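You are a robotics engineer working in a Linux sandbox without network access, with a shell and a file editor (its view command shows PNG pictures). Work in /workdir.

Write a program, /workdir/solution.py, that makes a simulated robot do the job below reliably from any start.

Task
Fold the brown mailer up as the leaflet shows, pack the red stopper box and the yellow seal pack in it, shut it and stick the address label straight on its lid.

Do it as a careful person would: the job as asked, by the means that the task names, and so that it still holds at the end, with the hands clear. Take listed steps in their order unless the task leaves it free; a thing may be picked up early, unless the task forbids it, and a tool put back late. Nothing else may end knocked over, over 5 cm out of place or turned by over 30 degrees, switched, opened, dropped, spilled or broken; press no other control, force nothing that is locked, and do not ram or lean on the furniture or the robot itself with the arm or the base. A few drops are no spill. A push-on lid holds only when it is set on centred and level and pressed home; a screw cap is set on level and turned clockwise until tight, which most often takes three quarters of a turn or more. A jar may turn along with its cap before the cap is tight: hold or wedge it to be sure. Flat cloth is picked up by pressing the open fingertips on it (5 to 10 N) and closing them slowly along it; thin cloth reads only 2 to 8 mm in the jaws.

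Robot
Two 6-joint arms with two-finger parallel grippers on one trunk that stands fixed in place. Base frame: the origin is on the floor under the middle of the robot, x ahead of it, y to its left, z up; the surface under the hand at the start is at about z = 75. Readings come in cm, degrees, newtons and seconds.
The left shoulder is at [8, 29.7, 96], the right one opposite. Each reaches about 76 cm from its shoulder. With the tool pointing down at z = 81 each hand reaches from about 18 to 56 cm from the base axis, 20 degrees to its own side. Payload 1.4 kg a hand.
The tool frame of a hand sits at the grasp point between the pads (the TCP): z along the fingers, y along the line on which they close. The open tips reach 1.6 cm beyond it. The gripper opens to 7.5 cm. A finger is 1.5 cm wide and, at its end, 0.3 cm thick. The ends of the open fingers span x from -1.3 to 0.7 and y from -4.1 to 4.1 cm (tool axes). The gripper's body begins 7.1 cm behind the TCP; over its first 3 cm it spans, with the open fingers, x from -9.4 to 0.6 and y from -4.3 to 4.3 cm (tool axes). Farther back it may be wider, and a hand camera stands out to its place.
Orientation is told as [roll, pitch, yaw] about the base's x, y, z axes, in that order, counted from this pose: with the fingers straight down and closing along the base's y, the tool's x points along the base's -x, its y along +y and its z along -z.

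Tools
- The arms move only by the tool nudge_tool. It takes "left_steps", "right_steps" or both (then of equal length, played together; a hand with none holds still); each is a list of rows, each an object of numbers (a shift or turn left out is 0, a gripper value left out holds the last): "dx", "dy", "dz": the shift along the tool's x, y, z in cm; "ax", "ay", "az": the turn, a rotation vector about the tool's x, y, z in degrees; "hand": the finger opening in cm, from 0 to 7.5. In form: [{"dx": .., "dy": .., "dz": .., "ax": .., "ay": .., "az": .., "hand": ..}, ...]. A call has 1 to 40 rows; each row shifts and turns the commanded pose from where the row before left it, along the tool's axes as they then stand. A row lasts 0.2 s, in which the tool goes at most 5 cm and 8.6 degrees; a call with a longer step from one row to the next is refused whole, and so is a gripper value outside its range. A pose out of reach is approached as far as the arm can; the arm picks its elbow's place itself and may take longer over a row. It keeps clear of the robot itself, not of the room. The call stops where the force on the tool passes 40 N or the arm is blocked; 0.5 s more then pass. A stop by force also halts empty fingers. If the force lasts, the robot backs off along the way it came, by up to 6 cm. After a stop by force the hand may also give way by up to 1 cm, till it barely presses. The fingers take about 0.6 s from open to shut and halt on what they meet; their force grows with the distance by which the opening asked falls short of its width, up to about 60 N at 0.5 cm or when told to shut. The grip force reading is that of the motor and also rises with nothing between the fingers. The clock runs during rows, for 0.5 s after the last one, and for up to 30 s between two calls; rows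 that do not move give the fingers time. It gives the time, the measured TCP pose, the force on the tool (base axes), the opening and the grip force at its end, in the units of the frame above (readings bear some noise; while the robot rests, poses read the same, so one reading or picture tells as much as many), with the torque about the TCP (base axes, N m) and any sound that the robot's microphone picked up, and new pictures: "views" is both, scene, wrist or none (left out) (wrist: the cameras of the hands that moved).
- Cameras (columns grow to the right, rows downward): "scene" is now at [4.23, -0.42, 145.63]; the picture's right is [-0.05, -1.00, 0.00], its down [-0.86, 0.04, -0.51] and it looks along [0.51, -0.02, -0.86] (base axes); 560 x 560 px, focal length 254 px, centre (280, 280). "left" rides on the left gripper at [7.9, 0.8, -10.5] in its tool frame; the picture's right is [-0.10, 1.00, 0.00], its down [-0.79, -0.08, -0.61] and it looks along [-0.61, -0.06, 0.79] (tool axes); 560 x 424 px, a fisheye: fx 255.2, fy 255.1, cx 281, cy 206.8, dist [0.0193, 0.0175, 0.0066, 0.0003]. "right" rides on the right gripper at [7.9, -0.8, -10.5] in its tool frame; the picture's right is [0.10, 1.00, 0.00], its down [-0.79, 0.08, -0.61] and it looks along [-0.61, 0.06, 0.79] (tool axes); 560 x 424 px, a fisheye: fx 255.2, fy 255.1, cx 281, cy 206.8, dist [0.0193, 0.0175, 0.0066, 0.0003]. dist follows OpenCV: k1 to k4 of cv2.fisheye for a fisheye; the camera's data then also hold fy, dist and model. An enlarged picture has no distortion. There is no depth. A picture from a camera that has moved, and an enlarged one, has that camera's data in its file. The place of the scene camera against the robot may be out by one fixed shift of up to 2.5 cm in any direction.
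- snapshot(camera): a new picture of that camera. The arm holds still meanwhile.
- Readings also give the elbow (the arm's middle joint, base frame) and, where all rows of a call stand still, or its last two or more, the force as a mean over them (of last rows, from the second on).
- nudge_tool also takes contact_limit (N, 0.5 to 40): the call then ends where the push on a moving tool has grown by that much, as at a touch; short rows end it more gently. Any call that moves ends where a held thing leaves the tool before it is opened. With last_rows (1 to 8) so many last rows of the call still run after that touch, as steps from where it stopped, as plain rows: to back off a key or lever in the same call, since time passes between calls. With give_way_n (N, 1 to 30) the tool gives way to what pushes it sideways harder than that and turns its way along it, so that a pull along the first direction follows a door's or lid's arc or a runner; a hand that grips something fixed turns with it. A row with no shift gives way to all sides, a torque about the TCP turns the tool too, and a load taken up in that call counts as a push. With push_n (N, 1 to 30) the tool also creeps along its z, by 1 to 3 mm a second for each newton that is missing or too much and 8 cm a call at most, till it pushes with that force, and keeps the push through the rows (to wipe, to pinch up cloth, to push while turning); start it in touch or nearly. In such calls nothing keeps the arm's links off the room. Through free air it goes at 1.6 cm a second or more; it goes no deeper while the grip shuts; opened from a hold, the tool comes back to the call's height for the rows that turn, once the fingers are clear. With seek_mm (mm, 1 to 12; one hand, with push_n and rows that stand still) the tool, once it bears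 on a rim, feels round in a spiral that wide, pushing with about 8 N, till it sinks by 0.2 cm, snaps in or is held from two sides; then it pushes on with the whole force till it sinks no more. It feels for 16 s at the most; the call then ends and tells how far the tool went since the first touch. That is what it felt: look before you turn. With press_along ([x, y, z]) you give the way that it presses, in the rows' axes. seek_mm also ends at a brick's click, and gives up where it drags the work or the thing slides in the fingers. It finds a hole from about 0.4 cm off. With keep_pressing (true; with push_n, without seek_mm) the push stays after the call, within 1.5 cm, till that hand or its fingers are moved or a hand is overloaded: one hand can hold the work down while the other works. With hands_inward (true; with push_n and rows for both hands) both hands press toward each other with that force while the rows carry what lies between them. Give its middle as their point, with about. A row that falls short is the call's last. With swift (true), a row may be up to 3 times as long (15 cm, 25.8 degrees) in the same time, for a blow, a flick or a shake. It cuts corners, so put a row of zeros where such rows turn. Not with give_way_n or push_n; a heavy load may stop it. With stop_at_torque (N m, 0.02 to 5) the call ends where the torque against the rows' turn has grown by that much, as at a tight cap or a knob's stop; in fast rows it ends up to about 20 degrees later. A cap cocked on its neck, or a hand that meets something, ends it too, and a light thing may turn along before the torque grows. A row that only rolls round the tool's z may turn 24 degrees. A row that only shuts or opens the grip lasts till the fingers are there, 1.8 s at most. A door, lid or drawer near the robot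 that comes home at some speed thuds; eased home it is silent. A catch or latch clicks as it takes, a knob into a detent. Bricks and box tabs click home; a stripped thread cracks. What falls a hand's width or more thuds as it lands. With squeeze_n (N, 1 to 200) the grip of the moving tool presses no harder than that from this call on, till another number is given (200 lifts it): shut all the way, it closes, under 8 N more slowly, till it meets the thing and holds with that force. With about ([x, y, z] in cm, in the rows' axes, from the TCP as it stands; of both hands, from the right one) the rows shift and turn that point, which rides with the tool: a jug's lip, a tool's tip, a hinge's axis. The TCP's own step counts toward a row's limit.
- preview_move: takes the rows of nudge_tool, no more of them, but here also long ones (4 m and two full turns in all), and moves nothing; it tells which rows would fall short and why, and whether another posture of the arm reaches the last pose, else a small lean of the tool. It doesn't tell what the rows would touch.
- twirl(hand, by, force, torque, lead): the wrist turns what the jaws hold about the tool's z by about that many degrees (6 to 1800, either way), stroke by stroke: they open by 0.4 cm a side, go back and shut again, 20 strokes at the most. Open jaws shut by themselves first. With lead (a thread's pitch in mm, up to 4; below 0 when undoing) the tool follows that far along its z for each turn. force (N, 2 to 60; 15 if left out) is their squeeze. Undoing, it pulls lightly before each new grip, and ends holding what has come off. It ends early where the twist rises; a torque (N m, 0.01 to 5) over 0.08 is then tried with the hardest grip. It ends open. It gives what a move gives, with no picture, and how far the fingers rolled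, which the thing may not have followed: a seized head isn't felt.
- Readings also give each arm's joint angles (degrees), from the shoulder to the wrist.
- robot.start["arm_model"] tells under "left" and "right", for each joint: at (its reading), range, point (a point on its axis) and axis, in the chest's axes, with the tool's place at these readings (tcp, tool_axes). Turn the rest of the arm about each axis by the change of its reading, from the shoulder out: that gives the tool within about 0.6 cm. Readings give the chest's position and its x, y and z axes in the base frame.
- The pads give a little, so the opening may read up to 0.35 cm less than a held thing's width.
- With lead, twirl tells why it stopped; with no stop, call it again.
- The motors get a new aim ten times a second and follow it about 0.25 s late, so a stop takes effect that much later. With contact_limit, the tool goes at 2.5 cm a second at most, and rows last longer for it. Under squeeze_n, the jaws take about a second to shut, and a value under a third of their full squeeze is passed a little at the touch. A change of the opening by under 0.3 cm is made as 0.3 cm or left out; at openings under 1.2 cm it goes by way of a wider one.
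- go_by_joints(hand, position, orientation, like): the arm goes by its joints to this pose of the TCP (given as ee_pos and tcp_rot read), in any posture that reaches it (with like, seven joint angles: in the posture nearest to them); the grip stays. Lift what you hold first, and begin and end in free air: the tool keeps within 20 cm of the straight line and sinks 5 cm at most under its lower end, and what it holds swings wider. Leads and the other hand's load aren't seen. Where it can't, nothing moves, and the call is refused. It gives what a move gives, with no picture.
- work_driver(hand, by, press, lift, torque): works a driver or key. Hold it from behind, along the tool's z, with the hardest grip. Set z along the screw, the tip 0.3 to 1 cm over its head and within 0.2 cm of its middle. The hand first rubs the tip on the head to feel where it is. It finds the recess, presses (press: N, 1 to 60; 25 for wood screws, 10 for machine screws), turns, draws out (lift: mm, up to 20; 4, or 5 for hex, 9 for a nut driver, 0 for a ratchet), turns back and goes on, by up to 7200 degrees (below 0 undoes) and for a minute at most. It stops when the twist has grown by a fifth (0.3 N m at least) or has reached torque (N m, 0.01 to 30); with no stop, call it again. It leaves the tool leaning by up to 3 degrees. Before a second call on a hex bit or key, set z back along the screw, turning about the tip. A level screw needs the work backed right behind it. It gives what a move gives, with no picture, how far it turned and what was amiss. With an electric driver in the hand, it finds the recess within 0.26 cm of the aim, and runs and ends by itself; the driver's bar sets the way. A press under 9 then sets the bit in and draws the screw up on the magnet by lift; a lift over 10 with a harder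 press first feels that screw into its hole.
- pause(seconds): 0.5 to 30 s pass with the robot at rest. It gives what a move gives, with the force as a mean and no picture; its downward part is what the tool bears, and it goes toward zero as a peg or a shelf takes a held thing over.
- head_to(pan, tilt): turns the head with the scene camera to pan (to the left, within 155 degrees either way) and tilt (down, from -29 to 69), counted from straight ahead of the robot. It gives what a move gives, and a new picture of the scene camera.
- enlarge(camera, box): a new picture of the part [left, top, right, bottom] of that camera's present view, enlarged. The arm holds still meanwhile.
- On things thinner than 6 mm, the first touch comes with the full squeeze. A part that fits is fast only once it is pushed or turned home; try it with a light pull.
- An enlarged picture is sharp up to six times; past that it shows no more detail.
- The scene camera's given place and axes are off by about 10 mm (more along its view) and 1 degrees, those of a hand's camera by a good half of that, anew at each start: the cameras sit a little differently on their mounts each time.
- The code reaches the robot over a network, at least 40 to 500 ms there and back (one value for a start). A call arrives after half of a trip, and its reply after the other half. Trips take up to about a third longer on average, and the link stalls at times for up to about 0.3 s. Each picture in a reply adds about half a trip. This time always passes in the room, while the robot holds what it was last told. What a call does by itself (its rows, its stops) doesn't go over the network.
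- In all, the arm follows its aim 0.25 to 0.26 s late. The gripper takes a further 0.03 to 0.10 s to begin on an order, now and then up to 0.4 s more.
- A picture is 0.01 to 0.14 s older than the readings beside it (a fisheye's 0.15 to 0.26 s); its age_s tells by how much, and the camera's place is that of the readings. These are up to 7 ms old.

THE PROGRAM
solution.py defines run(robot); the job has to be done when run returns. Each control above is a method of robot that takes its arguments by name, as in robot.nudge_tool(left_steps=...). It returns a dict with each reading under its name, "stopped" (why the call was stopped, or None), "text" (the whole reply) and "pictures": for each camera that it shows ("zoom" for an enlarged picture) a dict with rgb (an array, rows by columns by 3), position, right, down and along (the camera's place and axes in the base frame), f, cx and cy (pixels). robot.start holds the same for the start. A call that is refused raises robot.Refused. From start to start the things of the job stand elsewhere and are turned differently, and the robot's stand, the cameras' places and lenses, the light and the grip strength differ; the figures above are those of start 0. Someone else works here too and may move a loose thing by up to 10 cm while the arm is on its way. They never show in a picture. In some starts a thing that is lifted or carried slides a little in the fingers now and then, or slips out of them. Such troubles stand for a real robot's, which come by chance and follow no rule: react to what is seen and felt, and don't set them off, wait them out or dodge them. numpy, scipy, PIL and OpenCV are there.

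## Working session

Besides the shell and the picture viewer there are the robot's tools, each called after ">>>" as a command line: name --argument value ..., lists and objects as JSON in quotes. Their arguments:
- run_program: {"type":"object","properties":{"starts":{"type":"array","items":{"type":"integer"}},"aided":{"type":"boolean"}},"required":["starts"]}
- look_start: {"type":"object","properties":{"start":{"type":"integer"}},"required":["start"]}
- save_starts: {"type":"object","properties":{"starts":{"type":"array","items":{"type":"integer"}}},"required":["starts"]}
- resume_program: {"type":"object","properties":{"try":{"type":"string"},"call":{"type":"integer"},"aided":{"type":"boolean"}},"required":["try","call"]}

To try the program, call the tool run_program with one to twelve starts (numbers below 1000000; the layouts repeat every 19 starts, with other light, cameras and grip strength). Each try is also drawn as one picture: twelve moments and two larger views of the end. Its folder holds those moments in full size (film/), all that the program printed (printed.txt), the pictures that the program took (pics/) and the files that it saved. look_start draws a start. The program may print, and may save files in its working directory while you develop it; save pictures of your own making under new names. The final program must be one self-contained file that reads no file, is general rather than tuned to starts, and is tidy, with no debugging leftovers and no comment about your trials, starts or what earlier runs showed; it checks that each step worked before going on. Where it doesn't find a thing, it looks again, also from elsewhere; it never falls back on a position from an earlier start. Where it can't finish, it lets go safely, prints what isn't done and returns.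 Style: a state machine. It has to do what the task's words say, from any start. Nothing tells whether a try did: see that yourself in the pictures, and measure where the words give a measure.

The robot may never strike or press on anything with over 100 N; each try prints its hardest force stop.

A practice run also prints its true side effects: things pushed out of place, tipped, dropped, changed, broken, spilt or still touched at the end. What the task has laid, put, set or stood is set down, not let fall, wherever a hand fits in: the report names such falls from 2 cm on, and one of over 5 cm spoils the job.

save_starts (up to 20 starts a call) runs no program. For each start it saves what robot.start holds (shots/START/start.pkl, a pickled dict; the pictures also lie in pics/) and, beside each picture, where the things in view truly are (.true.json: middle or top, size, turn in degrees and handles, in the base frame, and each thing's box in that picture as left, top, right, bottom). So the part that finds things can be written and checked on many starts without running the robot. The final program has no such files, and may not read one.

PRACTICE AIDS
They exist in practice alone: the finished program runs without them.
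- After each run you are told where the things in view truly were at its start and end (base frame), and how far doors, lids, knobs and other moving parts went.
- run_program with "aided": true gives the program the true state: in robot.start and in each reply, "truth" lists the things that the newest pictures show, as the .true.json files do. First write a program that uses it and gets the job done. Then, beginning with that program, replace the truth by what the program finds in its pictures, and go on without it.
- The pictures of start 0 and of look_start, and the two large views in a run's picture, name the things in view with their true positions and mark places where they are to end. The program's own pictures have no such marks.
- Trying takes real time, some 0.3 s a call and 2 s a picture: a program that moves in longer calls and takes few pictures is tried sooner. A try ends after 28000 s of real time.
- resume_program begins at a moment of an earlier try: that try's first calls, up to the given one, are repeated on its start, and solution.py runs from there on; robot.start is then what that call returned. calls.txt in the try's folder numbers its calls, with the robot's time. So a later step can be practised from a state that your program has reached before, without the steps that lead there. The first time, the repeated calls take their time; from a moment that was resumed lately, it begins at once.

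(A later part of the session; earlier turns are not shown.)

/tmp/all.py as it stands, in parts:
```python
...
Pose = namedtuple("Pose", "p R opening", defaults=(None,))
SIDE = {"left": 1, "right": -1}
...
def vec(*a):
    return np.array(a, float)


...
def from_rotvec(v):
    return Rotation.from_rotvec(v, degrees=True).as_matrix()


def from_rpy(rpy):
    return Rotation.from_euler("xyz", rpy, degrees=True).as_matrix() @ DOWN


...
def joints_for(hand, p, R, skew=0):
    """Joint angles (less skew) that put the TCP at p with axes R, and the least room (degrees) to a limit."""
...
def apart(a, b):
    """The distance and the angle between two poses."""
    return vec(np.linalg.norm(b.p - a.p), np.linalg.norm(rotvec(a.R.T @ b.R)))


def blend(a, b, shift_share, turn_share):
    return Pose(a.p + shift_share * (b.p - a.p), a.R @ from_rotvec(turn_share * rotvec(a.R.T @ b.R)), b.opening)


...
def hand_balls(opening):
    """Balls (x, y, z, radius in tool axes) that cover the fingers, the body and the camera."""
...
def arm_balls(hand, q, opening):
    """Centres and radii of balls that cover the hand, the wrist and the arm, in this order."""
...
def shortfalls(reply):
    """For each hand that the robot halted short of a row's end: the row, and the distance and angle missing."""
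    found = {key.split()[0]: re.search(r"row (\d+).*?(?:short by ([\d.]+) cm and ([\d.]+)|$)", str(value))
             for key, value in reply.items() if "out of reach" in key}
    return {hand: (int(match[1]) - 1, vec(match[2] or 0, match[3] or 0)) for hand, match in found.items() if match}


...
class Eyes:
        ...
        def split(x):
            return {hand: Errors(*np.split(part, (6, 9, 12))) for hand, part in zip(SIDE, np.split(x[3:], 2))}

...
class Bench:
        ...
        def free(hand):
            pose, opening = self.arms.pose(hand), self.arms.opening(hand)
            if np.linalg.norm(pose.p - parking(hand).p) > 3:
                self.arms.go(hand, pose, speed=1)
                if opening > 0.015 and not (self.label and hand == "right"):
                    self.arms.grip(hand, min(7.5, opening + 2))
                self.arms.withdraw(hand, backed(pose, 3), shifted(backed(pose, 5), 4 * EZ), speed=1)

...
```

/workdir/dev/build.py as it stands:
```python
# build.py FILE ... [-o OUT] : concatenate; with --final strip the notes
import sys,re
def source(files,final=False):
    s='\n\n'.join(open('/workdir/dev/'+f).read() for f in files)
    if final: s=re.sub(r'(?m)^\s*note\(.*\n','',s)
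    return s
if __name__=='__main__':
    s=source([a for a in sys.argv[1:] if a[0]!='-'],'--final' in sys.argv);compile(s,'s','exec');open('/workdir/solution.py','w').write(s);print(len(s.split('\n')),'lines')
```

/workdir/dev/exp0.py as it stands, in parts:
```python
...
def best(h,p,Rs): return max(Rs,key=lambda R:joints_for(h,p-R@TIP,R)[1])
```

```bash
cd /workdir/dev; sed -n 1,26p fin/f_moves.py; sed -n 45,424p fin/f_moves.py
```

```text
# A stroke is a speed (cm a row) and the poses that a hand passes at that speed.
CREASE = 1.6
EAR = 8.5
HINGE = vec(6.25, 0, 7.2)
LID, TUCK = 12.0, 6.56
SEATS = {"yellow seal pack": -3.3, "red stopper box": 3.1}
POSTURES = (((38, 8, 10), (0, 30, 15)), ((33, 12, 10), (-60, 0, 0)), ((40, 10, 12), (90, 25, 0)),
            ((36, 10, 10), (0, 0, 22)), ((30, 4, 12), (0, 20, 0)))


def poses_of(strokes):
    return [pose for _, way in strokes for pose in way]


def arc(radius, angle, behind=0.0):
    """A point on a panel raised by angle, or that far behind its face: how far along the table, and how high."""
    a = np.radians(angle)
    return vec(radius * np.cos(a) + behind * np.sin(a), radius * np.sin(a) - behind * np.cos(a))


def hold_down(side, spot, lean, force, height=1.5):
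    """The shut fingertips press on the flat card."""
    above, near, on = (side.tip((*spot, z), lean) for z in (9, height, CARD))
    return [(3, [above, near]), (0.6, [on, side.tip((*spot, CARD), lean, force=(0, 0, -force))])]


def ear_hold(side, lean):
    return hold_down(side, (EAR, 5.5), (0, 15, lean), 15)


def ear_lift(side, lean, drag=5.0):
    """The outer fingertip comes along the table against a back ear's edge and drags it up."""
    def finger(w, z, out=7, force=None):
        return side.tip((EAR, w, z), (0, out, lean), 7.5, 1, force)

    rising = [finger(*arc(5.6, a) + (9.48, 0.3), 7 - 0.6 * a, (0, *arc(-drag, a, -1))) for a in range(7, 43, 7)]
    return [(3, [finger(16.4, 9), finger(16.4, 1.3)]),
            (0.5, [finger(16.4, 0, force=(0, 0, -3)), finger(15.1, 0, force=(0, -drag, -3))]),
            (0.6, rising),
            (3, [finger(15.2, 5, -15), finger(17, 6), side.tip((EAR, 17.3, 4), (0, 35, lean))])]


def ear_fold(side, lean):
    """The shut fingertips go under a lifted back ear and lay it over flat, so that it springs back upright."""
    def tip(w, z, out=35, force=None):
        return side.tip((EAR, w, z), (0, out, lean), force=force)

    over = [tip(*arc(4.2, a, 0.3) + (9.48, 0.12), 35 - max(0, a - 110) / 2, (0, *arc(0, a, -1.5)))
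            for a in range(20, 171, 15)]
    return [(3, [tip(17.3, 4), tip(16.6, 1.2)]),
            (1, [tip(16, 0.3), tip(13.7, 0.4), *over, *[tip(5.5, 0.8, 5, (0, 0, -3))] * 3]),
            (1.5, [tip(6, 3, 5), tip(9, 5, 10), tip(11, 9, 10)])]


def ear_grip(side, lean=25, wall=0):
    """The hand round an upright back ear, with the back wall at that angle."""
    u, z = arc(4.2, wall, -4.0)
    return Pose(side.at(6.15 + u, 9.48, z + 0.12), side.tool(0, 0, lean), 0)


def wall_grip(side):
    """The hand round a finished side wall."""
    return side.tip((0, 9.5, 3), (0, 0, 32))


def from_above(pose):
    return [opened(shifted(pose, 6 * EZ), 4), opened(pose, 4)]


def nose_up(side, pose):
    """Where a hand that holds a back ear has lifted the front wall off the table."""
    return swung(pose, side.at(13, 0, 0), turn(side.M @ EY, 12))


def wall_finger(side, u, z, force=None, back=45):
    return side.tip((u, 2, z), (90, 0, back, 20), 7.5, -1, force)


def wall_scoop(side):
    under = [wall_finger(side, u, z, back=back) for u, z, back in ((-13.5, 1.5, 38), (-11, 1.5, 45), (-9.1, 1.7, 45))]
    return [(3, [wall_finger(side, -14.7, 7, back=38)]), (1, under)]


def wall_prop(side):
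    """The finger under the front wall's edge stands its ground while the base is pressed down."""
    return [wall_finger(side, -9.1, 1.7, force) for force in ((0.7, 0, 1), (2.6, 0, 4.3))]


def front_hold(side):
    return hold_down(side, (-1.5, 5), (25, 25, 8), 18, 2.5)


def base_hold(side):
    return hold_down(side, (3, 2.5), (25, 20, 8), 20)


def wall_push(side, angle, radius=5.5, force=CREASE * 19 / 5.5, gap=0.0):
    """The near finger on the outer face of the front wall, which stands at angle."""
    (u, z), (fu, fz) = arc(radius, angle, gap + 0.3 + 1.2 * max(0, 1 - angle / 75)), arc(0, angle, -force)
    return wall_finger(side, -6.15 - u, z + 0.12, (-fu, 0, fz))


def wall_start(side):
    """The finger under the front wall gives its crease a first bend."""
    return [(1, [wall_push(side, angle) for angle in (35, 48, 60, 75, 85, 85, 85)]),
            (1.5, [wall_push(side, angle, force=0) for angle in (60, 42)] + [wall_push(side, 36, force=0, gap=1)])]


def wall_fold(side, start, again=False):
    """The near finger lays the front wall over from start, presses it and lets it spring back."""
    over = [wall_push(side, angle) for angle in range(45, 136, 15) if angle > start]
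    away = [wall_finger(side, u, z) for u, z in ((-2, 3), (-5, 5.5), (-8, 8))]
    return [(1, [wall_push(side, start, force=0, gap=1.5)] + over),
            (0.6, [wall_push(side, 162, 6, 25)] * 26 if again else [wall_push(side, 160, 6, 20)] * 12),
            (1.5, away + [side.tip((-8, 10, 13), (90, 20, 10), 7.5, -1)])]


def front_ear_fold(side, start):
    """The fingers gather a front ear from start, lay it against the front wall and bring it back square."""
    def pinch(angle, opening=0, radius=3.7, ahead=0, z=3.8):
        pose = side.tip((ahead - 6.15, 9.48 + radius, z), (-90, 0, 0), opening)
        return swung(pose, side.at(-6.15, 9.48, 0), turn(EZ, -side.sign * angle))

    gather = ((6, 2.8, -1.4), (4.5, 3, -1), (3, 3.3, -0.5), (1.5, 3.6, 0), (0, 3.7, 0), (0, 3.7, 0))
    back = [pinch(angle) for angle in (145, 125, 105, 77, 88)]
    return [(3, [pinch(start, 7.5, 2.7, -1.8, 10), pinch(start, 7.5, 2.7, -1.8)]),
            (1, [pinch(start, *step) for step in gather]),
            (1, [pinch(angle) for angle in np.linspace(start, 161, 11)] + [pinch(161)] * 3),
            (1.5, back + [pinch(88, 3), pinch(88, 3, z=9)])]


def back_wall_at(side, grip, start, angle, down=6.0, slide=0.0):
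    """The hand that took a back ear with the wall at start, once it has the wall at angle and the base held down."""
    hinge = side.at(6.15 + slide, 9.48, 0.12)
    pose = swung(shifted(grip, side.along(slide, 0, 0)), hinge, turn(side.M @ -EY, angle - start))
    lever = CREASE * 19 * min(1, angle / 14) / down
    return pushing(side.hand, pose, side.along(1.5 * (slide > 0), 0, -down), hinge - side.along(lever, 0, 0))


def leaned(side, pose, angle):
    """Where a hand that holds the mailer has lifted its other side by angle."""
    return swung(pose, side.at(0, 9.8, 0), turn(side.M @ EX, -side.sign * angle))


def side_scoop(side):
    above, down, under = (side.tip((-0.5, w, z), (0, 40, 15)) for w, z in ((27, 8), (26, 2.5), (22.4, 3)))
    return [(3, [above]), (1.5, [down, under])]


def side_roll(side):
    """The inner finger raises a side flap and turns it over the ears while the outer one keeps the wall upright."""
    rising = ((19.7, 7.4, 42, 2, 0.7, 0.7), (15.8, 10.5, 45, 5, 1.3, 0), (12, 11.3, 45, 6.7, 1.5, -0.5),
              (8.7, 11, 45, 6.7, 1.7, -1))
    way = [side.tip((-0.5, w, z), (0, out, 32), opening, -1, (0, -inward, up)) for w, z, out, opening, inward, up in rising]
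    way += [side.tip((-0.5, 10, z), (0, out, 32), opening, 1, (0, -4, -2))
            for z, out, opening in ((5.2, 45, 6.7), (5, 27, 6.1), (4.4, 8, 5.4))]
    return [(1, way)]


def side_clinch(side):
    """The fingers slide down both faces of the rolled wall and shut on it, low down."""
    down = [side.tip((u, 10, z), (0, 0, back), opening, 1, (0, -2, -3))
            for u, z, back, opening in ((-0.5, 3, 32, 4.8), (1.5, 1.7, 38, 4.6))]
    closing = [side.tip((1.5, 10, 1.9), (0, 0, 38), opening, 1) for opening in (3.5, 2.5, 1.5)]
    return [(0.8, down), (0.5, closing + [side.tip((1.5, 9.5, 1.9), (0, 0, 38))])]


def palm(side, force, opening=0, z=1.2):
    """The gripper's body presses on the top of a side wall."""
    pose = side.tip((1.5, 9.5, z), (0, 0, 38), opening)
    return pushing(side.hand, pose, -force * EZ, pose.p + pose.R @ vec(0.6, 0, -7.1))


def packing_way(grasp, place, v):
    """Poses that bring an item from the left of the open box over its wall, past the lid's wing, to above its seat."""
    return [setting(grasp, vec(*put(vec(u, across, 0), place)[:2], place[2]), height)
            for u, across, height in ((-1.5, 24, 10.7), (-2.6, 20, 10.7), (-2.6, v, 10.7), (0.4, v, 9.2))]


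def slant(angle):
    """The direction that leans from the upright toward the robot by angle, in the mailer's axes."""
    return vec(-np.sin(np.radians(angle)), 0, np.cos(np.radians(angle)))


def wing_grip(side, wing, lid, opening=0, down=0.0, askew=0):
    """The hand round a wing that is folded by wing, with the lid lowered by lid."""
    pose = swung(side.tip((6.25, 12.7, 15), (90, 27, 0), opening), side.at(6.25, 11.7, 0), turn(EZ, side.sign * askew))
    pose = swung(pose, side.at(6.25, 8.7, 0), turn(EZ, side.sign * wing))
    pose = swung(pose, side.at(*HINGE), turn(side.M @ EY, -lid))
    if not down:
        return pose
    return pushing(side.hand, pose, -down * EZ, side.at(6.25 - min(1, lid / 14) * CREASE * 8.7 / down, 8.7, 7.2))


def wing_fold(side, wing, lid):
    """A hand takes its wing, folds it in and lowers the lid with it."""
    around = wing_grip(side, wing, lid, 7, askew=20)
    gather = [wing_grip(side, wing + 20 * share, lid, opening, askew=20 - 20 * share)
              for share, opening in ((0, 5), (0.3, 3), (0.6, 1.5), (1, 0), (1, 0))]
    return [(3, [backed(around, 6), around]),
            (3, gather),
            (1.2, [wing_grip(side, angle, 0, down=1.5) for angle in np.linspace(wing + 20, 95, 7)]),
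            (1.0, [wing_grip(side, 95, angle, down=2.5) for angle in np.linspace(0, 49, 6)])]


LID_TOUCH = vec(0.4, 0, 1.6)


def on_lid(side, lid, force=0.0, gap=0.0):
    """The shut fingertips on the lid's outer face, pushing it down."""
    point = side.at(*HINGE + 8.5 * slant(lid) + (0.15 + gap) * slant(lid - 90) + 2 * EY)
    R = side.tool(0, 40, 0)
    push = force * (slant(lid + 90) - 0.35 * min(1, (90 - lid) / 30) * slant(lid))
    return pushing(side.hand, Pose(point - R @ LID_TOUCH, R, 0), side.along(*push), point)


def bracing(side, push=None, back=0.0, up=0.0):
    """The side of the shut fingers lies behind and on the lid's hinge, against what the other hand pushes."""
    point, R = side.at(6.4 + back, 2, 7.3 + up), side.tool(30, 45, 3 + up)
    pose = Pose(point - R @ vec(0.6, -0.7 * side.sign, -1.4), R, 0)
    return pose if push is None else pushing(side.hand, pose, side.along(-push, 0, -5), point)


def brace(side):
    return [(1.5, [bracing(side, None, 1, 5), bracing(side, None, 1.5, 0.5)]), (0.6, [bracing(side), bracing(side, 1.5)])]


def on_tuck(lid, tuck, along, gap=0.0):
    """A point on the tuck flap, or that far off its outer face, in the mailer's axes."""
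    return HINGE + LID * slant(lid) + along * slant(lid + tuck) - gap * slant(lid + tuck + 90)


def tuck_start(side, lid, tuck):
    """The fingers take the tuck flap from the side and give its crease a first bend."""
    def pinch(lid, tuck, opening=0, force=0.0):
        along, out = side.along(*slant(lid + tuck)), side.along(0, 1, 0)
        R = axes(-0.26 * out - 0.97 * along, 0.97 * out - 0.26 * along)
        p = side.at(*on_tuck(lid, tuck, 5.2) + 3 * EY)
        return pushing(side.hand, Pose(p, R, opening), side.along(*-force * slant(135)), p)

    bend = [pinch(lid + (45 - lid) * x, tuck + (36 - tuck) * x, force=1.5 * min(1, 2 * x)) for x in np.linspace(0, 1, 5)]
    return [(3, [backed(pinch(lid, tuck, 4), 6), pinch(lid, tuck, 4)]),
            (3, [pinch(lid, tuck)] * 4),
            (0.6, bend),
            (1.5, [pinch(45, 18), pinch(45, 18, 2), backed(pinch(45, 18, 2), 6)])]


def tuck_fold(side, lid, tuck):
    """The slanted edge of the shut fingers folds the tuck flap by its free edge, and so leaves the lid where it is."""
    def blade(lid, tuck, gap=0.0, lid_moment=0, share=0):
        lean = max(0, lid + tuck - 118)
        point = side.at(*on_tuck(lid, tuck, TUCK) + gap * slant(45 + lean) + EY)
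        R = side.tool(0, 20, lean)
        across, a = 26 * share / TUCK, np.radians(max(tuck, 1))
        inward = np.clip((across * (TUCK + LID * np.cos(a)) - lid_moment) / (LID * np.sin(a)), 0, 14)
        force = across * slant(lid + tuck + 90) - inward * slant(lid + tuck)
        return pushing(side.hand, Pose(point - R @ vec(-2.6, 0, -0.4), R, 0), side.along(*force), point)

    steps = ((47, 22, 12, 0.35), (48, 32, 15, 0.8), (49, 42, 15, 1), (48, 55, 12, 1), (46, 70, 10, 1), (45, 85, 5, 1),
             (44, 100, 5, 1), (44, 103, 5, 1), (44, 103, 5, 1))
    return [(3, [blade(lid, tuck, 3), blade(lid, tuck, 0.5)]),
            (0.6, [blade(a, t, 0, moment, share) for a, t, moment, share in steps if t > tuck]),
            (1.5, [blade(45, 80), blade(45, 60), blade(45, 45), blade(45, 45, 2)])]


TUCKED, TUCK_PUSH = 118, 5.35


def near_finger(side, point, lean, opening, force=(0, 0, 0), finger=-1):
    return side.tip(point - 1.5 * EY, (90, 0, lean, 25), opening, finger, force)


def tuck_spot(lid, tuck=TUCKED, gap=0.0):
    return on_tuck(lid, tuck, 4.3, 0.15 + gap)


def tuck_under(side, lid, tuck, goal):
    """The near finger pushes the tuck flap under the lid, which it brings to goal."""
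    way = []
    for x in np.linspace(0, 1, 6):
        bent = tuck + (TUCKED - tuck) * x
        force = TUCK_PUSH * x * slant(goal + bent + 90) - 2 * np.sqrt(np.sin(3.14 * x)) * slant(goal + bent)
        way.append(near_finger(side, tuck_spot(lid + (goal - lid) * x, bent), 18 + 14 * x, 5.6, force))
    return [(3, [near_finger(side, tuck_spot(lid, tuck, gap), 18, 5.6) for gap in (4, 1)]), (0.6, way)]


def lid_home(side, start):
    """The far finger presses the lid down from start."""
    def far(lid, radius, lean, opening, force):
        point = HINGE + radius * slant(lid) + 0.15 * slant(lid - 90)
        return near_finger(side, point, lean, opening, force * slant(lid + 90) * (0.5, 1, 1), 1)

    return [(0.5, [far(start + 1, 8, 30, 5, 6), far(start + 2, 8, 18, 6, 6), far(start + 4, 8.3, 10, 7.5, 6)]),
            (0.6, [far(80, 8.6, 8, 7.5, 7), far(90, 9, 5, 7.5, 8)] + [far(90, 9, 5, 7.5, 15)] * 5)]


Held = namedtuple("Held", "axes tip")


def label_pinch(label, azimuth, pitch, bite=2.1):
    """The hand round the label's free end, and how it then has the label: its axes in the tool's, and the fingertips."""
    M = turn(EZ, label[2])
    ahead = turn(EZ, azimuth) @ M[:, 0]
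    level = axes(ahead, np.cross(EZ, ahead))
    R, tip = turn(level[:, 0], pitch) @ level, vec(bite - LABEL[0] / 2, -azimuth / 25, 0)
    return Pose(put(tip + EZ * FEEDER[2], label) - R @ TIP, R, 0), Held(level.T @ M, tip)


def label_take(label, pinch):
    ahead, along = unit(pinch.R[:, 2] * (1, 1, 0)), turn(EZ, label[2]) @ EX
    return [(3, [opened(shifted(pinch, -distance * ahead), 4.5) for distance in (4.5, 3)]),
            (1, [opened(pinch, 4.5)]),
            (0.5, [shifted(pinch, 2 * EZ - along)]),
            (1, [shifted(pinch, 6 * EZ - along)])]


def label_over(place, held, pitch, share, lift, opening=0):
    """The hand that has the label over the lid, far end down by pitch, with that share of its length drawn out."""
    length = LABEL[0] / 2 - held.tip[0]
    tip = put(vec(LABEL[0] / 2 - share * length, held.tip[1] - 1.75, 7.5 + lift * length), place)
    R = turn(EZ, place[2]) @ turn(EY, pitch) @ held.axes.T
    return Pose(tip - R @ TIP, R, opening)


def label_shown(place, held):
    """Where the scene camera has the label in view, with the lid behind it."""
    return label_over(place, held, 22, 1.1, 0.8)


def label_lay(place, held):
    """The label's far end meets the lid first, and the rest is rolled onto it."""
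    def at(share, lift, opening=0):
        return label_over(place, held, 35, share, lift, opening)

    return [(1.5, [at(0.82, 0.85)]),
            (0.5, [at(0.82, 0.57), at(0.93, 0.35), at(0.986, 0.14)]),
            (0.5, [at(0.986, 0.18, 1.3)] * 3 + [at(1.39, 0.18, 1.3)]),
            (3, [at(1.53, 1.1, 1.3)])]


def dab(side, u, v, force=6):
    """The shut fingertips press on a spot of the shut lid."""
    near, on = (side.tip((u, v, z), (70, 35, 5)) for z in (8.75, 7.5))
    return [near, on, side.tip((u, v, 7.5), (70, 35, 5), force=(0, 0, -force))]


def sides(place):
    return Side.of("left", place), Side.of("right", place)


def back_ear_needs(hand, lean, place):
    side, other = Side.of(hand, place), Side.of(OTHER[hand], place)
    return [Need(hand, poses_of(ear_lift(side, lean) + ear_fold(side, lean)), poses_of(ear_hold(other, lean))),
            Need(hand, from_above(ear_grip(side)))]


def both_ears_needs(place):
    return [need for hand in SIDE for need in back_ear_needs(hand, 4, place)]


FRONT_WALL_WAYS = list(itertools.product(("right", "left"), (25, 35, 42)))


def wall_fold_needs(hand, place):
    side, other = Side.of(hand, place), Side.of(OTHER[hand], place)
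    return [Need(hand, poses_of(wall_fold(side, 36)), poses_of(base_hold(other)))]


def front_wall_needs(hand, lean, place):
    side, other = Side.of(hand, place), Side.of(OTHER[hand], place)
    grip = ear_grip(other, lean)
    return [Need(hand, poses_of(wall_scoop(side)), from_above(grip) + [nose_up(other, grip)]),
            Need(hand, poses_of(wall_start(side)), poses_of(front_hold(other))), *wall_fold_needs(hand, place)]


def front_ears_needs(place):
    left, right = sides(place)
    grip = ear_grip(left, -2)
    return [Need("left", poses_of(front_ear_fold(left, 10))[::3], from_above(ear_grip(right, 8))),
            Need("right", poses_of(front_ear_fold(right, 10))[::3], from_above(grip)),
            Need("right", from_above(ear_grip(right, 5, 37)), [back_wall_at(left, grip, 0, 38)])]


def side_needs(hand, grip, tilt, place):
    side, other = Side.of(hand, place), Side.of(OTHER[hand], place)
    return [Need(hand, poses_of(side_scoop(side)), [leaned(other, grip, tilt)]),
            Need(hand, poses_of(side_roll(side) + side_clinch(side)) + [palm(side, 14)], [grip])]


def left_side_needs(place):
    right = Side.of("right", place)
    return side_needs("left", back_wall_at(right, ear_grip(right, 5, 37), 37, 88, 4), 15, place)


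def right_side_needs(place):
    return side_needs("right", wall_grip(Side.of("left", place)), 20, place)


def lid_needs(place):
    left, right = sides(place)
    closing = tuck_start(right, 45, 0) + tuck_fold(right, 45, 12) + tuck_under(right, 44, 50, 44) + lid_home(right, 67)
    return [Need("left", poses_of(wing_fold(left, 0, 0))[::2] + [on_lid(left, lid, 4) for lid in (47, 66)]),
            Need("right", poses_of(wing_fold(right, 0, 0))[::2]),
            Need("right", poses_of(closing)[::2], poses_of(brace(left))),
            Need("left", [pose for v in SEATS.values() for pose in packing_way(PACKING[0], place, v)[1:]]),
            Need("right", poses_of(label_lay(place, label_pinch(place, 35, 20)[1])), dab(left, 2, -0.5))]
```

```bash
cd /workdir/dev; cat > /tmp/g2.py <<'E'
import sys,glob;sys.argv=sys.argv[:1]
exec(open('/workdir/dev/rp.py').read().split("if __name__")[0])
np.set_printoptions(suppress=True,precision=1,linewidth=200)
for f in sorted(glob.glob('/workdir/runs/04[0-9]*/log.pkl')):
    L=pickle.load(open(f,'rb'))
    for c,(n,k,r) in enumerate(L):
        ev=[(a,b) for a,b in r.items() if ('out of reach' in a or a=='stopped') and b and 'other arm' in str(b)]
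        if not ev or n!='nudge_tool': continue
        B={h:arm_balls(h,joints_for(h,vec(*r[h+'_ee_pos']),from_rpy(r[h+'_tcp_rot']))[0],r[h+'_opening']) for h in SIDE}
        D=cdist(B['left'][0],B['right'][0])-B['left'][1][:,None]-B['right'][1]
        i,j=np.unravel_index(D.argmin(),D.shape)
        print(f.split('/')[3],c+1,ev[0][0][:5],'gap %.1f'%D.min(),i-len(D),j-D.shape[1],str(ev[0][1])[-32:])
E
python /tmp/g2.py
```

```text
040_start29 136 right gap 0.9 -24 -44 short by 0.7 cm and 1.0 degrees)
040_start29 161 left  gap 3.0 -33 -16 short by 0.2 cm and 4.0 degrees)
045_start574 191 left  gap 5.9 -38 -22 short by 0.6 cm and 3.0 degrees)
045_start574 192 left  gap 6.2 -38 -22 short by 0.7 cm and 2.0 degrees)
045_start574 193 right gap 6.2 -38 -22 short by 0.9 cm and 2.0 degrees)
045_start582 85 left  gap 3.3 -13 -7 short by 0.3 cm and 0.0 degrees)
045_start582 86 right gap 3.3 -13 -7 short by 0.6 cm and 1.0 degrees)
045_start582 88 right gap 3.3 -13 -7 short by 0.7 cm and 0.0 degrees)
045_start582 89 right gap 3.3 -13 -7 short by 0.4 cm and 0.0 degrees)
045_start582 91 left  gap 3.4 -13 -7 short by 0.7 cm and 0.0 degrees)
045_start582 92 left  gap 3.4 -13 -7 short by 0.9 cm and 0.0 degrees)
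045_start588 138 right gap 1.4 -24 -55 short by 0.9 cm and 1.0 degrees)
045_start588 139 right gap 1.4 -24 -55 short by 0.9 cm and 1.0 degrees)
045_start588 154 right gap 1.4 -27 -59 short by 0.6 cm and 1.0 degrees)
045_start588 155 right gap 1.4 -27 -59 short by 0.8 cm and 1.0 degrees)
045_start588 156 right gap 1.4 -27 -59 short by 0.8 cm and 1.0 degrees)
045_start588 171 right gap 1.5 -27 -59 short by 0.8 cm and 1.0 degrees)
045_start588 172 right gap 1.5 -27 -59 short by 0.9 cm and 1.0 degrees)
045_start588 187 right gap 1.4 -27 -59 short by 0.4 cm and 0.0 degrees)
045_start588 188 right gap 1.4 -27 -59 short by 0.7 cm and 1.0 degrees)
045_start588 189 right gap 1.4 -27 -59 short by 0.9 cm and 1.0 degrees)
```

```bash
cd /workdir/dev; cat > /tmp/g3.py <<'E'
import sys,glob;ARG=sys.argv[1:];sys.argv=sys.argv[:1]
exec(open('/workdir/dev/rp.py').read().split("if __name__")[0])
np.set_printoptions(suppress=True,precision=1,linewidth=200)
def nm(i,o):
    hb=hand_balls(round(o,1)); return str(hb[i]) if i<len(hb) else 'link%d'%(i-len(hb))
def G(told,op):
    B={h:arm_balls(h,joints_for(h,*told[h][:2])[0],op[h]) for h in SIDE}
    D=cdist(B['left'][0],B['right'][0])-B['left'][1][:,None]-B['right'][1]
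    i,j=np.unravel_index(D.argmin(),D.shape); return D.min(),nm(i,op['left']),nm(j,op['right'])
def walk(run):
    L=pickle.load(open('/workdir/runs/%s/log.pkl'%run,'rb'));S=pickle.load(open('/workdir/runs/%s/states.pkl'%run,'rb'))
    told=None
    for c,(n,k,r) in enumerate(L):
        if c in S: told={h:Pose(*p) for h,p in S[c][1]['told'].items()}
        if n!='nudge_tool' or not told: continue
        sh=shortfalls(r); N=len(k.get('left_steps') or k['right_steps']); op={h:r[h+'_opening'] for h in SIDE}
        last=min([v[0] for v in sh.values()],default=N-1)
        for i in range(last+1):
            for h in SIDE:
                if h+'_steps' in k:
                    w=k[h+'_steps'][i];p=told[h];e=Pose(p.p+p.R@vec(w['dx'],w['dy'],w['dz']),p.R@from_rotvec(vec(w['ax'],w['ay'],w['az'])))
                    told[h]=blend(p,e,*np.maximum(1-sh[h][1]/(apart(p,e)+1e-6),0)) if h in sh and sh[h][0]==i else e
            hit=i==last and any('other arm' in str(b) for a,b in r.items() if 'out of reach' in a)
            if not r['stopped'] and np.linalg.norm(told['left'].p-told['right'].p)<45: yield c+1,i+1,hit,dict(told),op,S[max(x for x in S if x<=c)][0]
        if r['stopped']: told={h:Pose(vec(*r[h+'_ee_pos']),from_rpy(r[h+'_tcp_rot'])) for h in SIDE}
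if __name__=='__main__':
  OUT=[]
  for f in sorted(glob.glob('/workdir/runs/04[235]*/log.pkl')):
    run=f.split('/')[3];best={};seen=set()
    for c,i,hit,told,op,st in walk(run):
        g=G(told,op)
        if g[0]<9: OUT.append((run,c,i,hit,{h:tuple(p) for h,p in told.items()},op,st))
        if hit and st not in seen: print('HIT',run,c,i,st,'%.1f'%g[0],g[1],g[2]);seen.add(st)
        elif not hit and g[0]<best.get(st,(2.5,))[0]: best[st]=g
    print(run,'; '.join('%s %.1f'%(s[:9],g[0]) for s,g in best.items()))
  pickle.dump(OUT,open('/tmp/armgap.pkl','wb'))
E
python /tmp/g3.py | cut -c1-200
```

```text
042_start381 stick_lab 2.1
042_start382 raise_fro 2.0; stick_lab 2.4
042_start384 
042_start386 
042_start387 
042_start389 fold_fron 2.4
042_start390 raise_fro 2.5
042_start391 raise_fro 2.4; stick_lab 1.7
042_start392 
042_start393 
042_start395 
042_start397 
043_start381 stick_lab 2.1
043_start382 raise_fro 2.1; stick_lab 2.5
043_start384 
043_start390 raise_fro 2.4; stick_lab 2.2
043_start391 raise_fro 2.4; stick_lab 1.9
043_start397 
045_start570 
045_start573 
HIT 045_start574 191 4 roll_left_side 5.4 [-0.8 -3.8 -7.   1.4] [-1.   2.8 -9.   1.9]
045_start574 
045_start575 
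045_start576 
045_start578 stick_lab 2.1
045_start580 
HIT 045_start582 85 8 fold_back_ears 3.5 link2 link8
045_start582 raise_fro 1.5; stick_lab 2.0
045_start583 stick_lab 1.9
045_start584 
045_start586 raise_fro 2.4
HIT 045_start588 138 17 raise_front_wall 2.4 link2 [-7.8 -5.2 -7.   1.4]
045_start588 raise_fro 2.3
```

```bash
cd /workdir/dev; cat > /tmp/g4.py <<'E'
exec(open('/tmp/g3.py').read().split("if __name__=='__main__':\n  OUT")[0])
O=pickle.load(open('/tmp/armgap.pkl','rb'))
def cls(o):
    hb=hand_balls(round(o,1)); c=[]
    for x,y,z,r in hb: c.append('cam' if x>1.5 else 'fing' if z>-8 else 'body' if z>-10 else 'motor')
    return np.array(c+['w6','w5b','w5']+['fore']*6+['upper']*6)
def table(told,op):
    B={h:arm_balls(h,joints_for(h,*told[h][:2])[0],op[h]) for h in SIDE}
    D=cdist(B['left'][0],B['right'][0])-B['left'][1][:,None]-B['right'][1]
    a,b=cls(op['left']),cls(op['right']); T={}
    for x in set(a):
        for y in set(b): T[x,y]=D[a==x][:,b==y].min()
    return T
seen=set();free={}
for run,c,i,hit,told,op,st in O:
    T=table(told,op)
    if hit and run not in seen:
        seen.add(run);print(run,c,'; '.join('%s-%s %.1f'%(*k,v) for k,v in sorted(T.items(),key=lambda kv:kv[1])[:9]))
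        for h in SIDE: print('   ',h,told[h][0],'z',told[h][1][:,2]*10,'x',told[h][1][:,0]*10,joints_for(h,*told[h][:2])[0],op[h])
    if not hit and run not in seen:
        for k,v in T.items():
            k=tuple(sorted(k)); free[k]=min(free.get(k,(99,)),(v,run[2:3]+run[-3:],st[:9]))
print('; '.join('%s-%s %.1f %s %s'%(*k,*v) for k,v in sorted(free.items(),key=lambda kv:kv[1])[:24]))
E
python /tmp/g4.py
```

```text
045_start574 191 fing-body 5.4; body-body 6.0; fing-fing 7.4; body-motor 7.6; motor-body 7.6; w6-w6 7.7; fing-motor 7.8; body-fing 8.0; motor-w6 8.3
    left [33.7  9.  79.2] z [ 4.5  0.7 -8.9] x [-8.8 -1.3 -4.6] [ 41.8  21.9 125.7  14.5 110.7  47.3] 4.81
    right [38.9 -6.3 79.9] z [ 7.5  0.5 -6.5] x [-6.5 -0.7 -7.6] [ 45.1  24.8 132.6 -18.2 120.2  28.5] 0.21
045_start582 85 w5-fore 3.5; w5-upper 4.0; w5b-upper 4.4; w5b-fore 4.6; w6-upper 5.9; w6-fore 6.6; body-cam 7.0; motor-upper 7.3; fore-fore 7.5
    left [ 26.2 -10.1  82.1] z [  0.2  -0.4 -10. ] x [-4.3  9.  -0.5] [63.3 54.1 61.4 61.6 90.  -1.2] 0.0
    right [ 50.  -18.1  82.6] z [ -0.2   0.  -10. ] x [-9.6 -2.8  0.2] [15.1 62.1 45.9 73.2 89.6 -1.4] 0.0
045_start588 138 w5-fing 2.4; fore-fing 2.9; w5b-fing 3.0; fore-body 4.1; w5-body 4.3; body-fing 4.3; w6-fing 4.3; w5b-body 5.2; motor-fing 5.3
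    left [41.   7.8 70.5] z [ 0.7 -1.7 -9.8] x [-9.3  3.5 -1.2] [29.  54.4 90.8 26.8 83.6  8.3] 0.0
    right [41.7 -1.4 85.3] z [ 7.1  3.2 -6.3] x [ 2.1 -9.5 -2.5] [ 50.   24.3 126.  -18.6 109.8 -54.5] 7.5
fing-fing 1.7 2391 stick_lab; fing-w5b 2.0 2382 raise_fro; fing-w5 2.4 5588 raise_fro; body-cam 2.4 2389 fold_fron; body-fing 2.6 3391 raise_fro; fing-w6 2.7 2382 raise_fro; fing-fore 2.9 5588 raise_fro; cam-fing 3.0 5583 shut_lid; fing-motor 3.6 3391 raise_fro; fore-w5 3.7 5582 fold_back; body-w5b 3.9 2382 raise_fro; upper-w5 4.0 5582 fold_back; body-fore 4.1 5588 raise_fro; body-w5 4.3 5588 raise_fro; upper-w5b 4.6 5582 fold_back; body-body 4.8 3391 fold_back; body-w6 4.9 2382 raise_fro; cam-motor 4.9 2389 fold_fron; fore-w5b 5.0 5582 fold_back; w5-w6 5.5 5588 fold_back; body-motor 5.8 2382 raise_fro; w5b-w6 5.9 5588 fold_back; w5-w5b 6.2 5570 fold_back; cam-w6 6.2 5582 fold_back
```

```bash
cd /workdir/runs/045_start574; ls pics | sed -n '1,200p' | awk -F_ '$1>=183 && $1<=192' | grep png; ls film
```

```text
00_0s.png
01_22s.png
02_49s.png
03_66s.png
04_94s.png
05_121s.png
06_146s.png
07_190s.png
08_237s.png
09_302s.png
10_354s.png
11_425s.png
```

```bash
cd /workdir/runs; for s in 580 578 582 583; do echo "=== $s"; grep "calibrated" 045_start$s/log.txt | head -1| cut -c1-150; sed -n '/== pack 1/,/== shut_lid 1/p' 045_start$s/log.txt | grep -v '^[0-9]*    \.' | grep "below\|TROU\|item\|red st\|yellow\|!!\|aside" | cut -c1-170 | head -24; done; grep -h below 045*/log.txt | awk '{print $NF, $(NF-1)}' | tr '\n' ';'
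```

```text
=== 580
19 calibrated left [-0.3,-0.0,-0.0,-1.8,-1.7,3.2] [-0.9,0.7,-0.1] [-0.1,-0.2,-0.0] [0.5,-0.3,0.2] [-2.5,-0.4,-0.7] 1.94
264 item yellow seal pack [56.7,28.8,-41.6] 1.80 0.90
264 seat yellow seal pack [10.6,20.8,15.2,25.7]
266 below yellow seal pack [56.7,28.8,-41.6] [-0.1,0.1,0.6] 0.92
272   T yellow [39.6,30.7,86.7] 4.0 1; bwall 89; Rwall  90
283   T yellow [44.1,4.3,76.2] 2.0 0
284 item yellow seal pack [44.0,4.5,1.6] 1.80 0.92
284 seat yellow seal pack [-4.1,5.8,-5.5,0.3]
285 item red stopper box [61.6,22.0,-7.5] 5.60 0.49
287 item red stopper box [61.4,22.2,-9.1] 5.60 0.46
289 item red stopper box [61.8,22.7,-7.8] 5.60 0.69
290 seat red stopper box [16.2,24.2,11.7,16.1]
293 below red stopper box [61.8,22.7,-7.8] [-3.8,0.1,0.3] 0.72
293 TROUBLE the red stopper box is not under the hand 
299 item yellow seal pack [44.0,4.5,2.5] 1.80 0.92
299 seat yellow seal pack [-4.0,5.7,-5.4,0.3]
300 item red stopper box [61.3,22.2,-10.0] 5.60 0.48
302 item red stopper box [61.4,22.2,-10.0] 5.60 0.46
304 item red stopper box [61.8,22.7,-8.4] 5.60 0.69
305 seat red stopper box [16.2,24.2,11.7,16.2]
308 below red stopper box [61.8,22.7,-8.4] [-2.8,-0.0,3.1] 0.66
313 TROUBLE did not get the red stopper box squarely 
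317   T red st [65.6,23.0,76.4] 149.0 0
318 item yellow seal pack [44.0,4.5,2.5] 1.80 0.92
318 seat yellow seal pack [-4.0,5.7,-5.4,0.3]
=== 578
19 calibrated left [0.8,-0.0,0.1,-0.6,3.7,-0.1] [-0.4,-0.5,-0.1] [0.5,-0.5,0.1] [0.1,-0.4,0.9] [-0.6,-0.7,0.5] 2.05
259 item yellow seal pack [63.4,29.9,32.5] 1.80 0.80
259 seat yellow seal pack [14.0,24.8,18.8,28.3]
262 below yellow seal pack [63.4,29.9,32.5] [-0.2,0.1,1.6] 0.90
267   T yellow [42.4,30.6,87.0] 180.0 1
277   T yellow [44.4,3.4,76.2] 179.0 0
278 item yellow seal pack [44.4,3.4,0.0] 1.80 0.92
278 seat yellow seal pack [-4.4,5.1,-5.5,-0.3]
279 item red stopper box [48.0,34.8,-14.1] 2.80 0.84
279 seat red stopper box [-0.3,8.3,24.8,32.1]
282 below red stopper box [48.0,34.8,-14.1] [3.6,-0.2,-10.0] 0.55
282 TROUBLE the red stopper box is not under the hand 
287   T red st [56.3,31.8,76.4] -15.0 0
288 item yellow seal pack [44.4,3.4,0.0] 1.80 0.92
288 seat yellow seal pack [-4.4,5.1,-5.5,-0.3]
289 item red stopper box [54.6,31.4,-103.1] 2.80 0.39
291 item red stopper box [56.2,31.8,-15.0] 2.80 0.86
291 seat red stopper box [7.8,16.5,21.8,29.1]
294 below red stopper box [56.2,31.8,-15.0] [-0.5,0.2,-1.6] 0.87
304   T red st [42.4,30.4,86.9] 1.0 1
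314   T red st [44.8,9.7,76.7] 1.0 0; yellow [44.4,3.3,76.2] 179.0 0
315 item yellow seal pack [44.4,3.4,0.0] 1.80 0.93
315 seat yellow seal pack [-4.4,5.1,-5.5,-0.3]
316 item red stopper box [44.8,9.8,2.5] 2.80 0.88
316 seat red stopper box [-3.2,4.6,0.5,6.5]
=== 582
19 calibrated left [0.4,0.0,0.1,2.8,0.0,2.7] [1.1,0.5,-0.2] [0.2,0.0,-0.1] [0.0,0.2,0.3] [0.2,0.2,0.2] 1.71
327 item yellow seal pack [59.7,24.9,-7.5] 5.20 0.61
327 seat yellow seal pack [13.0,22.6,15.4,18.5]
329 below yellow seal pack [59.7,24.9,-7.5] [-4.0,1.0,-2.5] 0.56
329 TROUBLE the yellow seal pack is not under the hand 
335 item yellow seal pack [59.9,24.9,-9.1] 5.20 0.59
337 item yellow seal pack [59.8,24.8,-7.5] 5.20 0.59
339 item yellow seal pack [62.9,24.7,-7.5] 1.80 0.87
340 seat yellow seal pack [16.0,26.1,13.4,19.9]
342 below yellow seal pack [62.9,24.7,-7.5] [0.3,-0.4,0.0] 0.91
351   T yellow [40.0,31.4,86.4] 0.0 1; bwall 89; Rwall  84
360   T yellow [42.5,4.5,76.2] 0.0 0
361 item yellow seal pack [42.5,4.6,0.0] 1.80 0.91
361 seat yellow seal pack [-4.5,5.1,-5.8,-0.5]
362 item red stopper box [49.8,32.4,-83.4] 2.80 0.89
362 seat red stopper box [4.9,11.2,20.5,28.6]
364 below red stopper box [49.8,32.4,-83.4] [-0.5,0.3,-1.6] 0.86
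371   T red st [40.2,31.5,86.8] -178.0 1
381   T red st [42.7,10.8,76.7] -178.0 0; yellow [42.6,4.3,76.2] 0.0 0
382 item yellow seal pack [42.5,4.4,0.0] 1.80 0.93
382 seat yellow seal pack [-4.5,5.1,-6.0,-0.7]
383 item red stopper box [42.7,10.9,2.5] 2.80 0.89
383 seat red stopper box [-3.2,4.4,0.2,6.0]
=== 583
19 calibrated left [0.1,0.0,0.0,0.8,1.9,-1.4] [0.3,-0.6,-0.1] [-0.3,0.4,0.0] [-1.0,0.2,-0.2] [-0.5,-0.4,0.8] 2.15
247 item yellow seal pack [24.2,37.9,-60.0] 1.80 0.87
247 seat yellow seal pack [-24.8,-15.5,25.0,35.8]
250 below yellow seal pack [24.2,37.9,-60.0] [-1.1,-0.1,0.0] 0.87
253   !! left hand out of reach, approached as far as the arm can row 2 (row 2: the arm would meet the robot's body; short by 0.8 cm and 0.0 degrees)
253 TROUBLE a pose was out of reach 
260 item yellow seal pack [24.2,37.9,-60.0] 1.80 0.87
260 seat yellow seal pack [-24.8,-15.5,25.0,35.8]
263 below yellow seal pack [24.2,37.9,-60.0] [-1.0,-0.1,0.0] 0.88
269   T yellow [42.5,31.0,86.4] 178.0 2
279   T yellow [43.8,4.0,76.2] 177.0 0
280 item yellow seal pack [44.0,4.1,-2.5] 1.80 0.91
280 seat yellow seal pack [-4.4,5.2,-5.6,-0.2]
281 item red stopper box [43.4,37.4,0.0] 2.80 0.88
281 seat red stopper box [-4.7,2.9,27.5,33.2]
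284 below red stopper box [43.4,37.4,0.0] [-0.4,0.3,0.0] 0.88
289   T red st [42.5,31.0,86.7] 178.0 1
299   T red st [44.1,10.3,76.7] 178.0 0
300 item yellow seal pack [44.0,4.1,-2.5] 1.80 0.91
300 seat yellow seal pack [-4.4,5.2,-5.6,-0.2]
301 item red stopper box [44.4,10.3,-1.6] 2.80 0.87
301 seat red stopper box [-3.2,4.4,0.5,6.1]
0.90 [0.2,0.3,0.0];0.86 [-0.2,0.6,0.0];0.87 [-0.1,0.3,0.6];0.88 [-0.2,0.2,0.0];0.88 [-0.3,0.5,0.0];0.88 [-0.0,0.1,0.0];0.88 [-0.5,0.5,0.0];0.90 [0.0,0.4,0.9];0.84 [-0.8,0.2,0.9];0.90 [-0.2,0.1,1.6];0.55 [3.6,-0.2,-10.0];0.87 [-0.5,0.2,-1.6];0.91 [0.0,0.2,0.0];0.86 [0.0,-0.1,0.0];0.92 [-0.1,0.1,0.6];0.72 [-3.8,0.1,0.3];0.66 [-2.8,-0.0,3.1];0.71 [-4.0,0.7,-2.5];0.72 [-6.0,0.8,2.5];0.89 [0.4,0.7,-0.6];0.88 [-0.2,0.6,0.9];0.85 [-0.0,0.1,-0.6];0.56 [-4.0,1.0,-2.5];0.91 [0.3,-0.4,0.0];0.86 [-0.5,0.3,-1.6];0.87 [-1.1,-0.1,0.0];0.88 [-1.0,-0.1,0.0];0.88 [-0.4,0.3,0.0];0.87 [-0.2,0.1,0.0];0.80 [-0.3,0.3,-1.6];0.90 [0.1,0.2,0.0];0.86 [-0.1,0.6,-0.6];0.84 [-0.1,0.4,0.0];0.90 [0.1,0.3,0.0];0.82 [-0.1,0.4,0.0];0.89 [-0.4,0.4,0.0];0.91 [0.2,-0.2,3.1];
```

```bash
cd /workdir/dev; cat > /tmp/v1.py <<'E'
import pickle,sys,cv2,numpy as np
ims=[]
for a in sys.argv[1:]:
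    run,c=a.split(':');L=pickle.load(open('/workdir/runs/045_start%s/log.pkl'%run if len(run)<5 else '/workdir/runs/%s/log.pkl'%run,'rb'))
    for p in L[int(c)-1][2]['pictures'].values():
        im=p['rgb'];ims.append(cv2.resize(im,(int(im.shape[1]*420/im.shape[0]),420)))
rows=[np.hstack(ims[i:i+3]) for i in range(0,len(ims),3)];w=max(r.shape[1] for r in rows)
cv2.imwrite('/tmp/v.png',np.vstack([np.pad(r,((0,0),(0,w-r.shape[1]),(0,0))) for r in rows])[...,::-1])
E
python /tmp/v1.py 580:285 580:293 582:327
```

```text
(no output)
```

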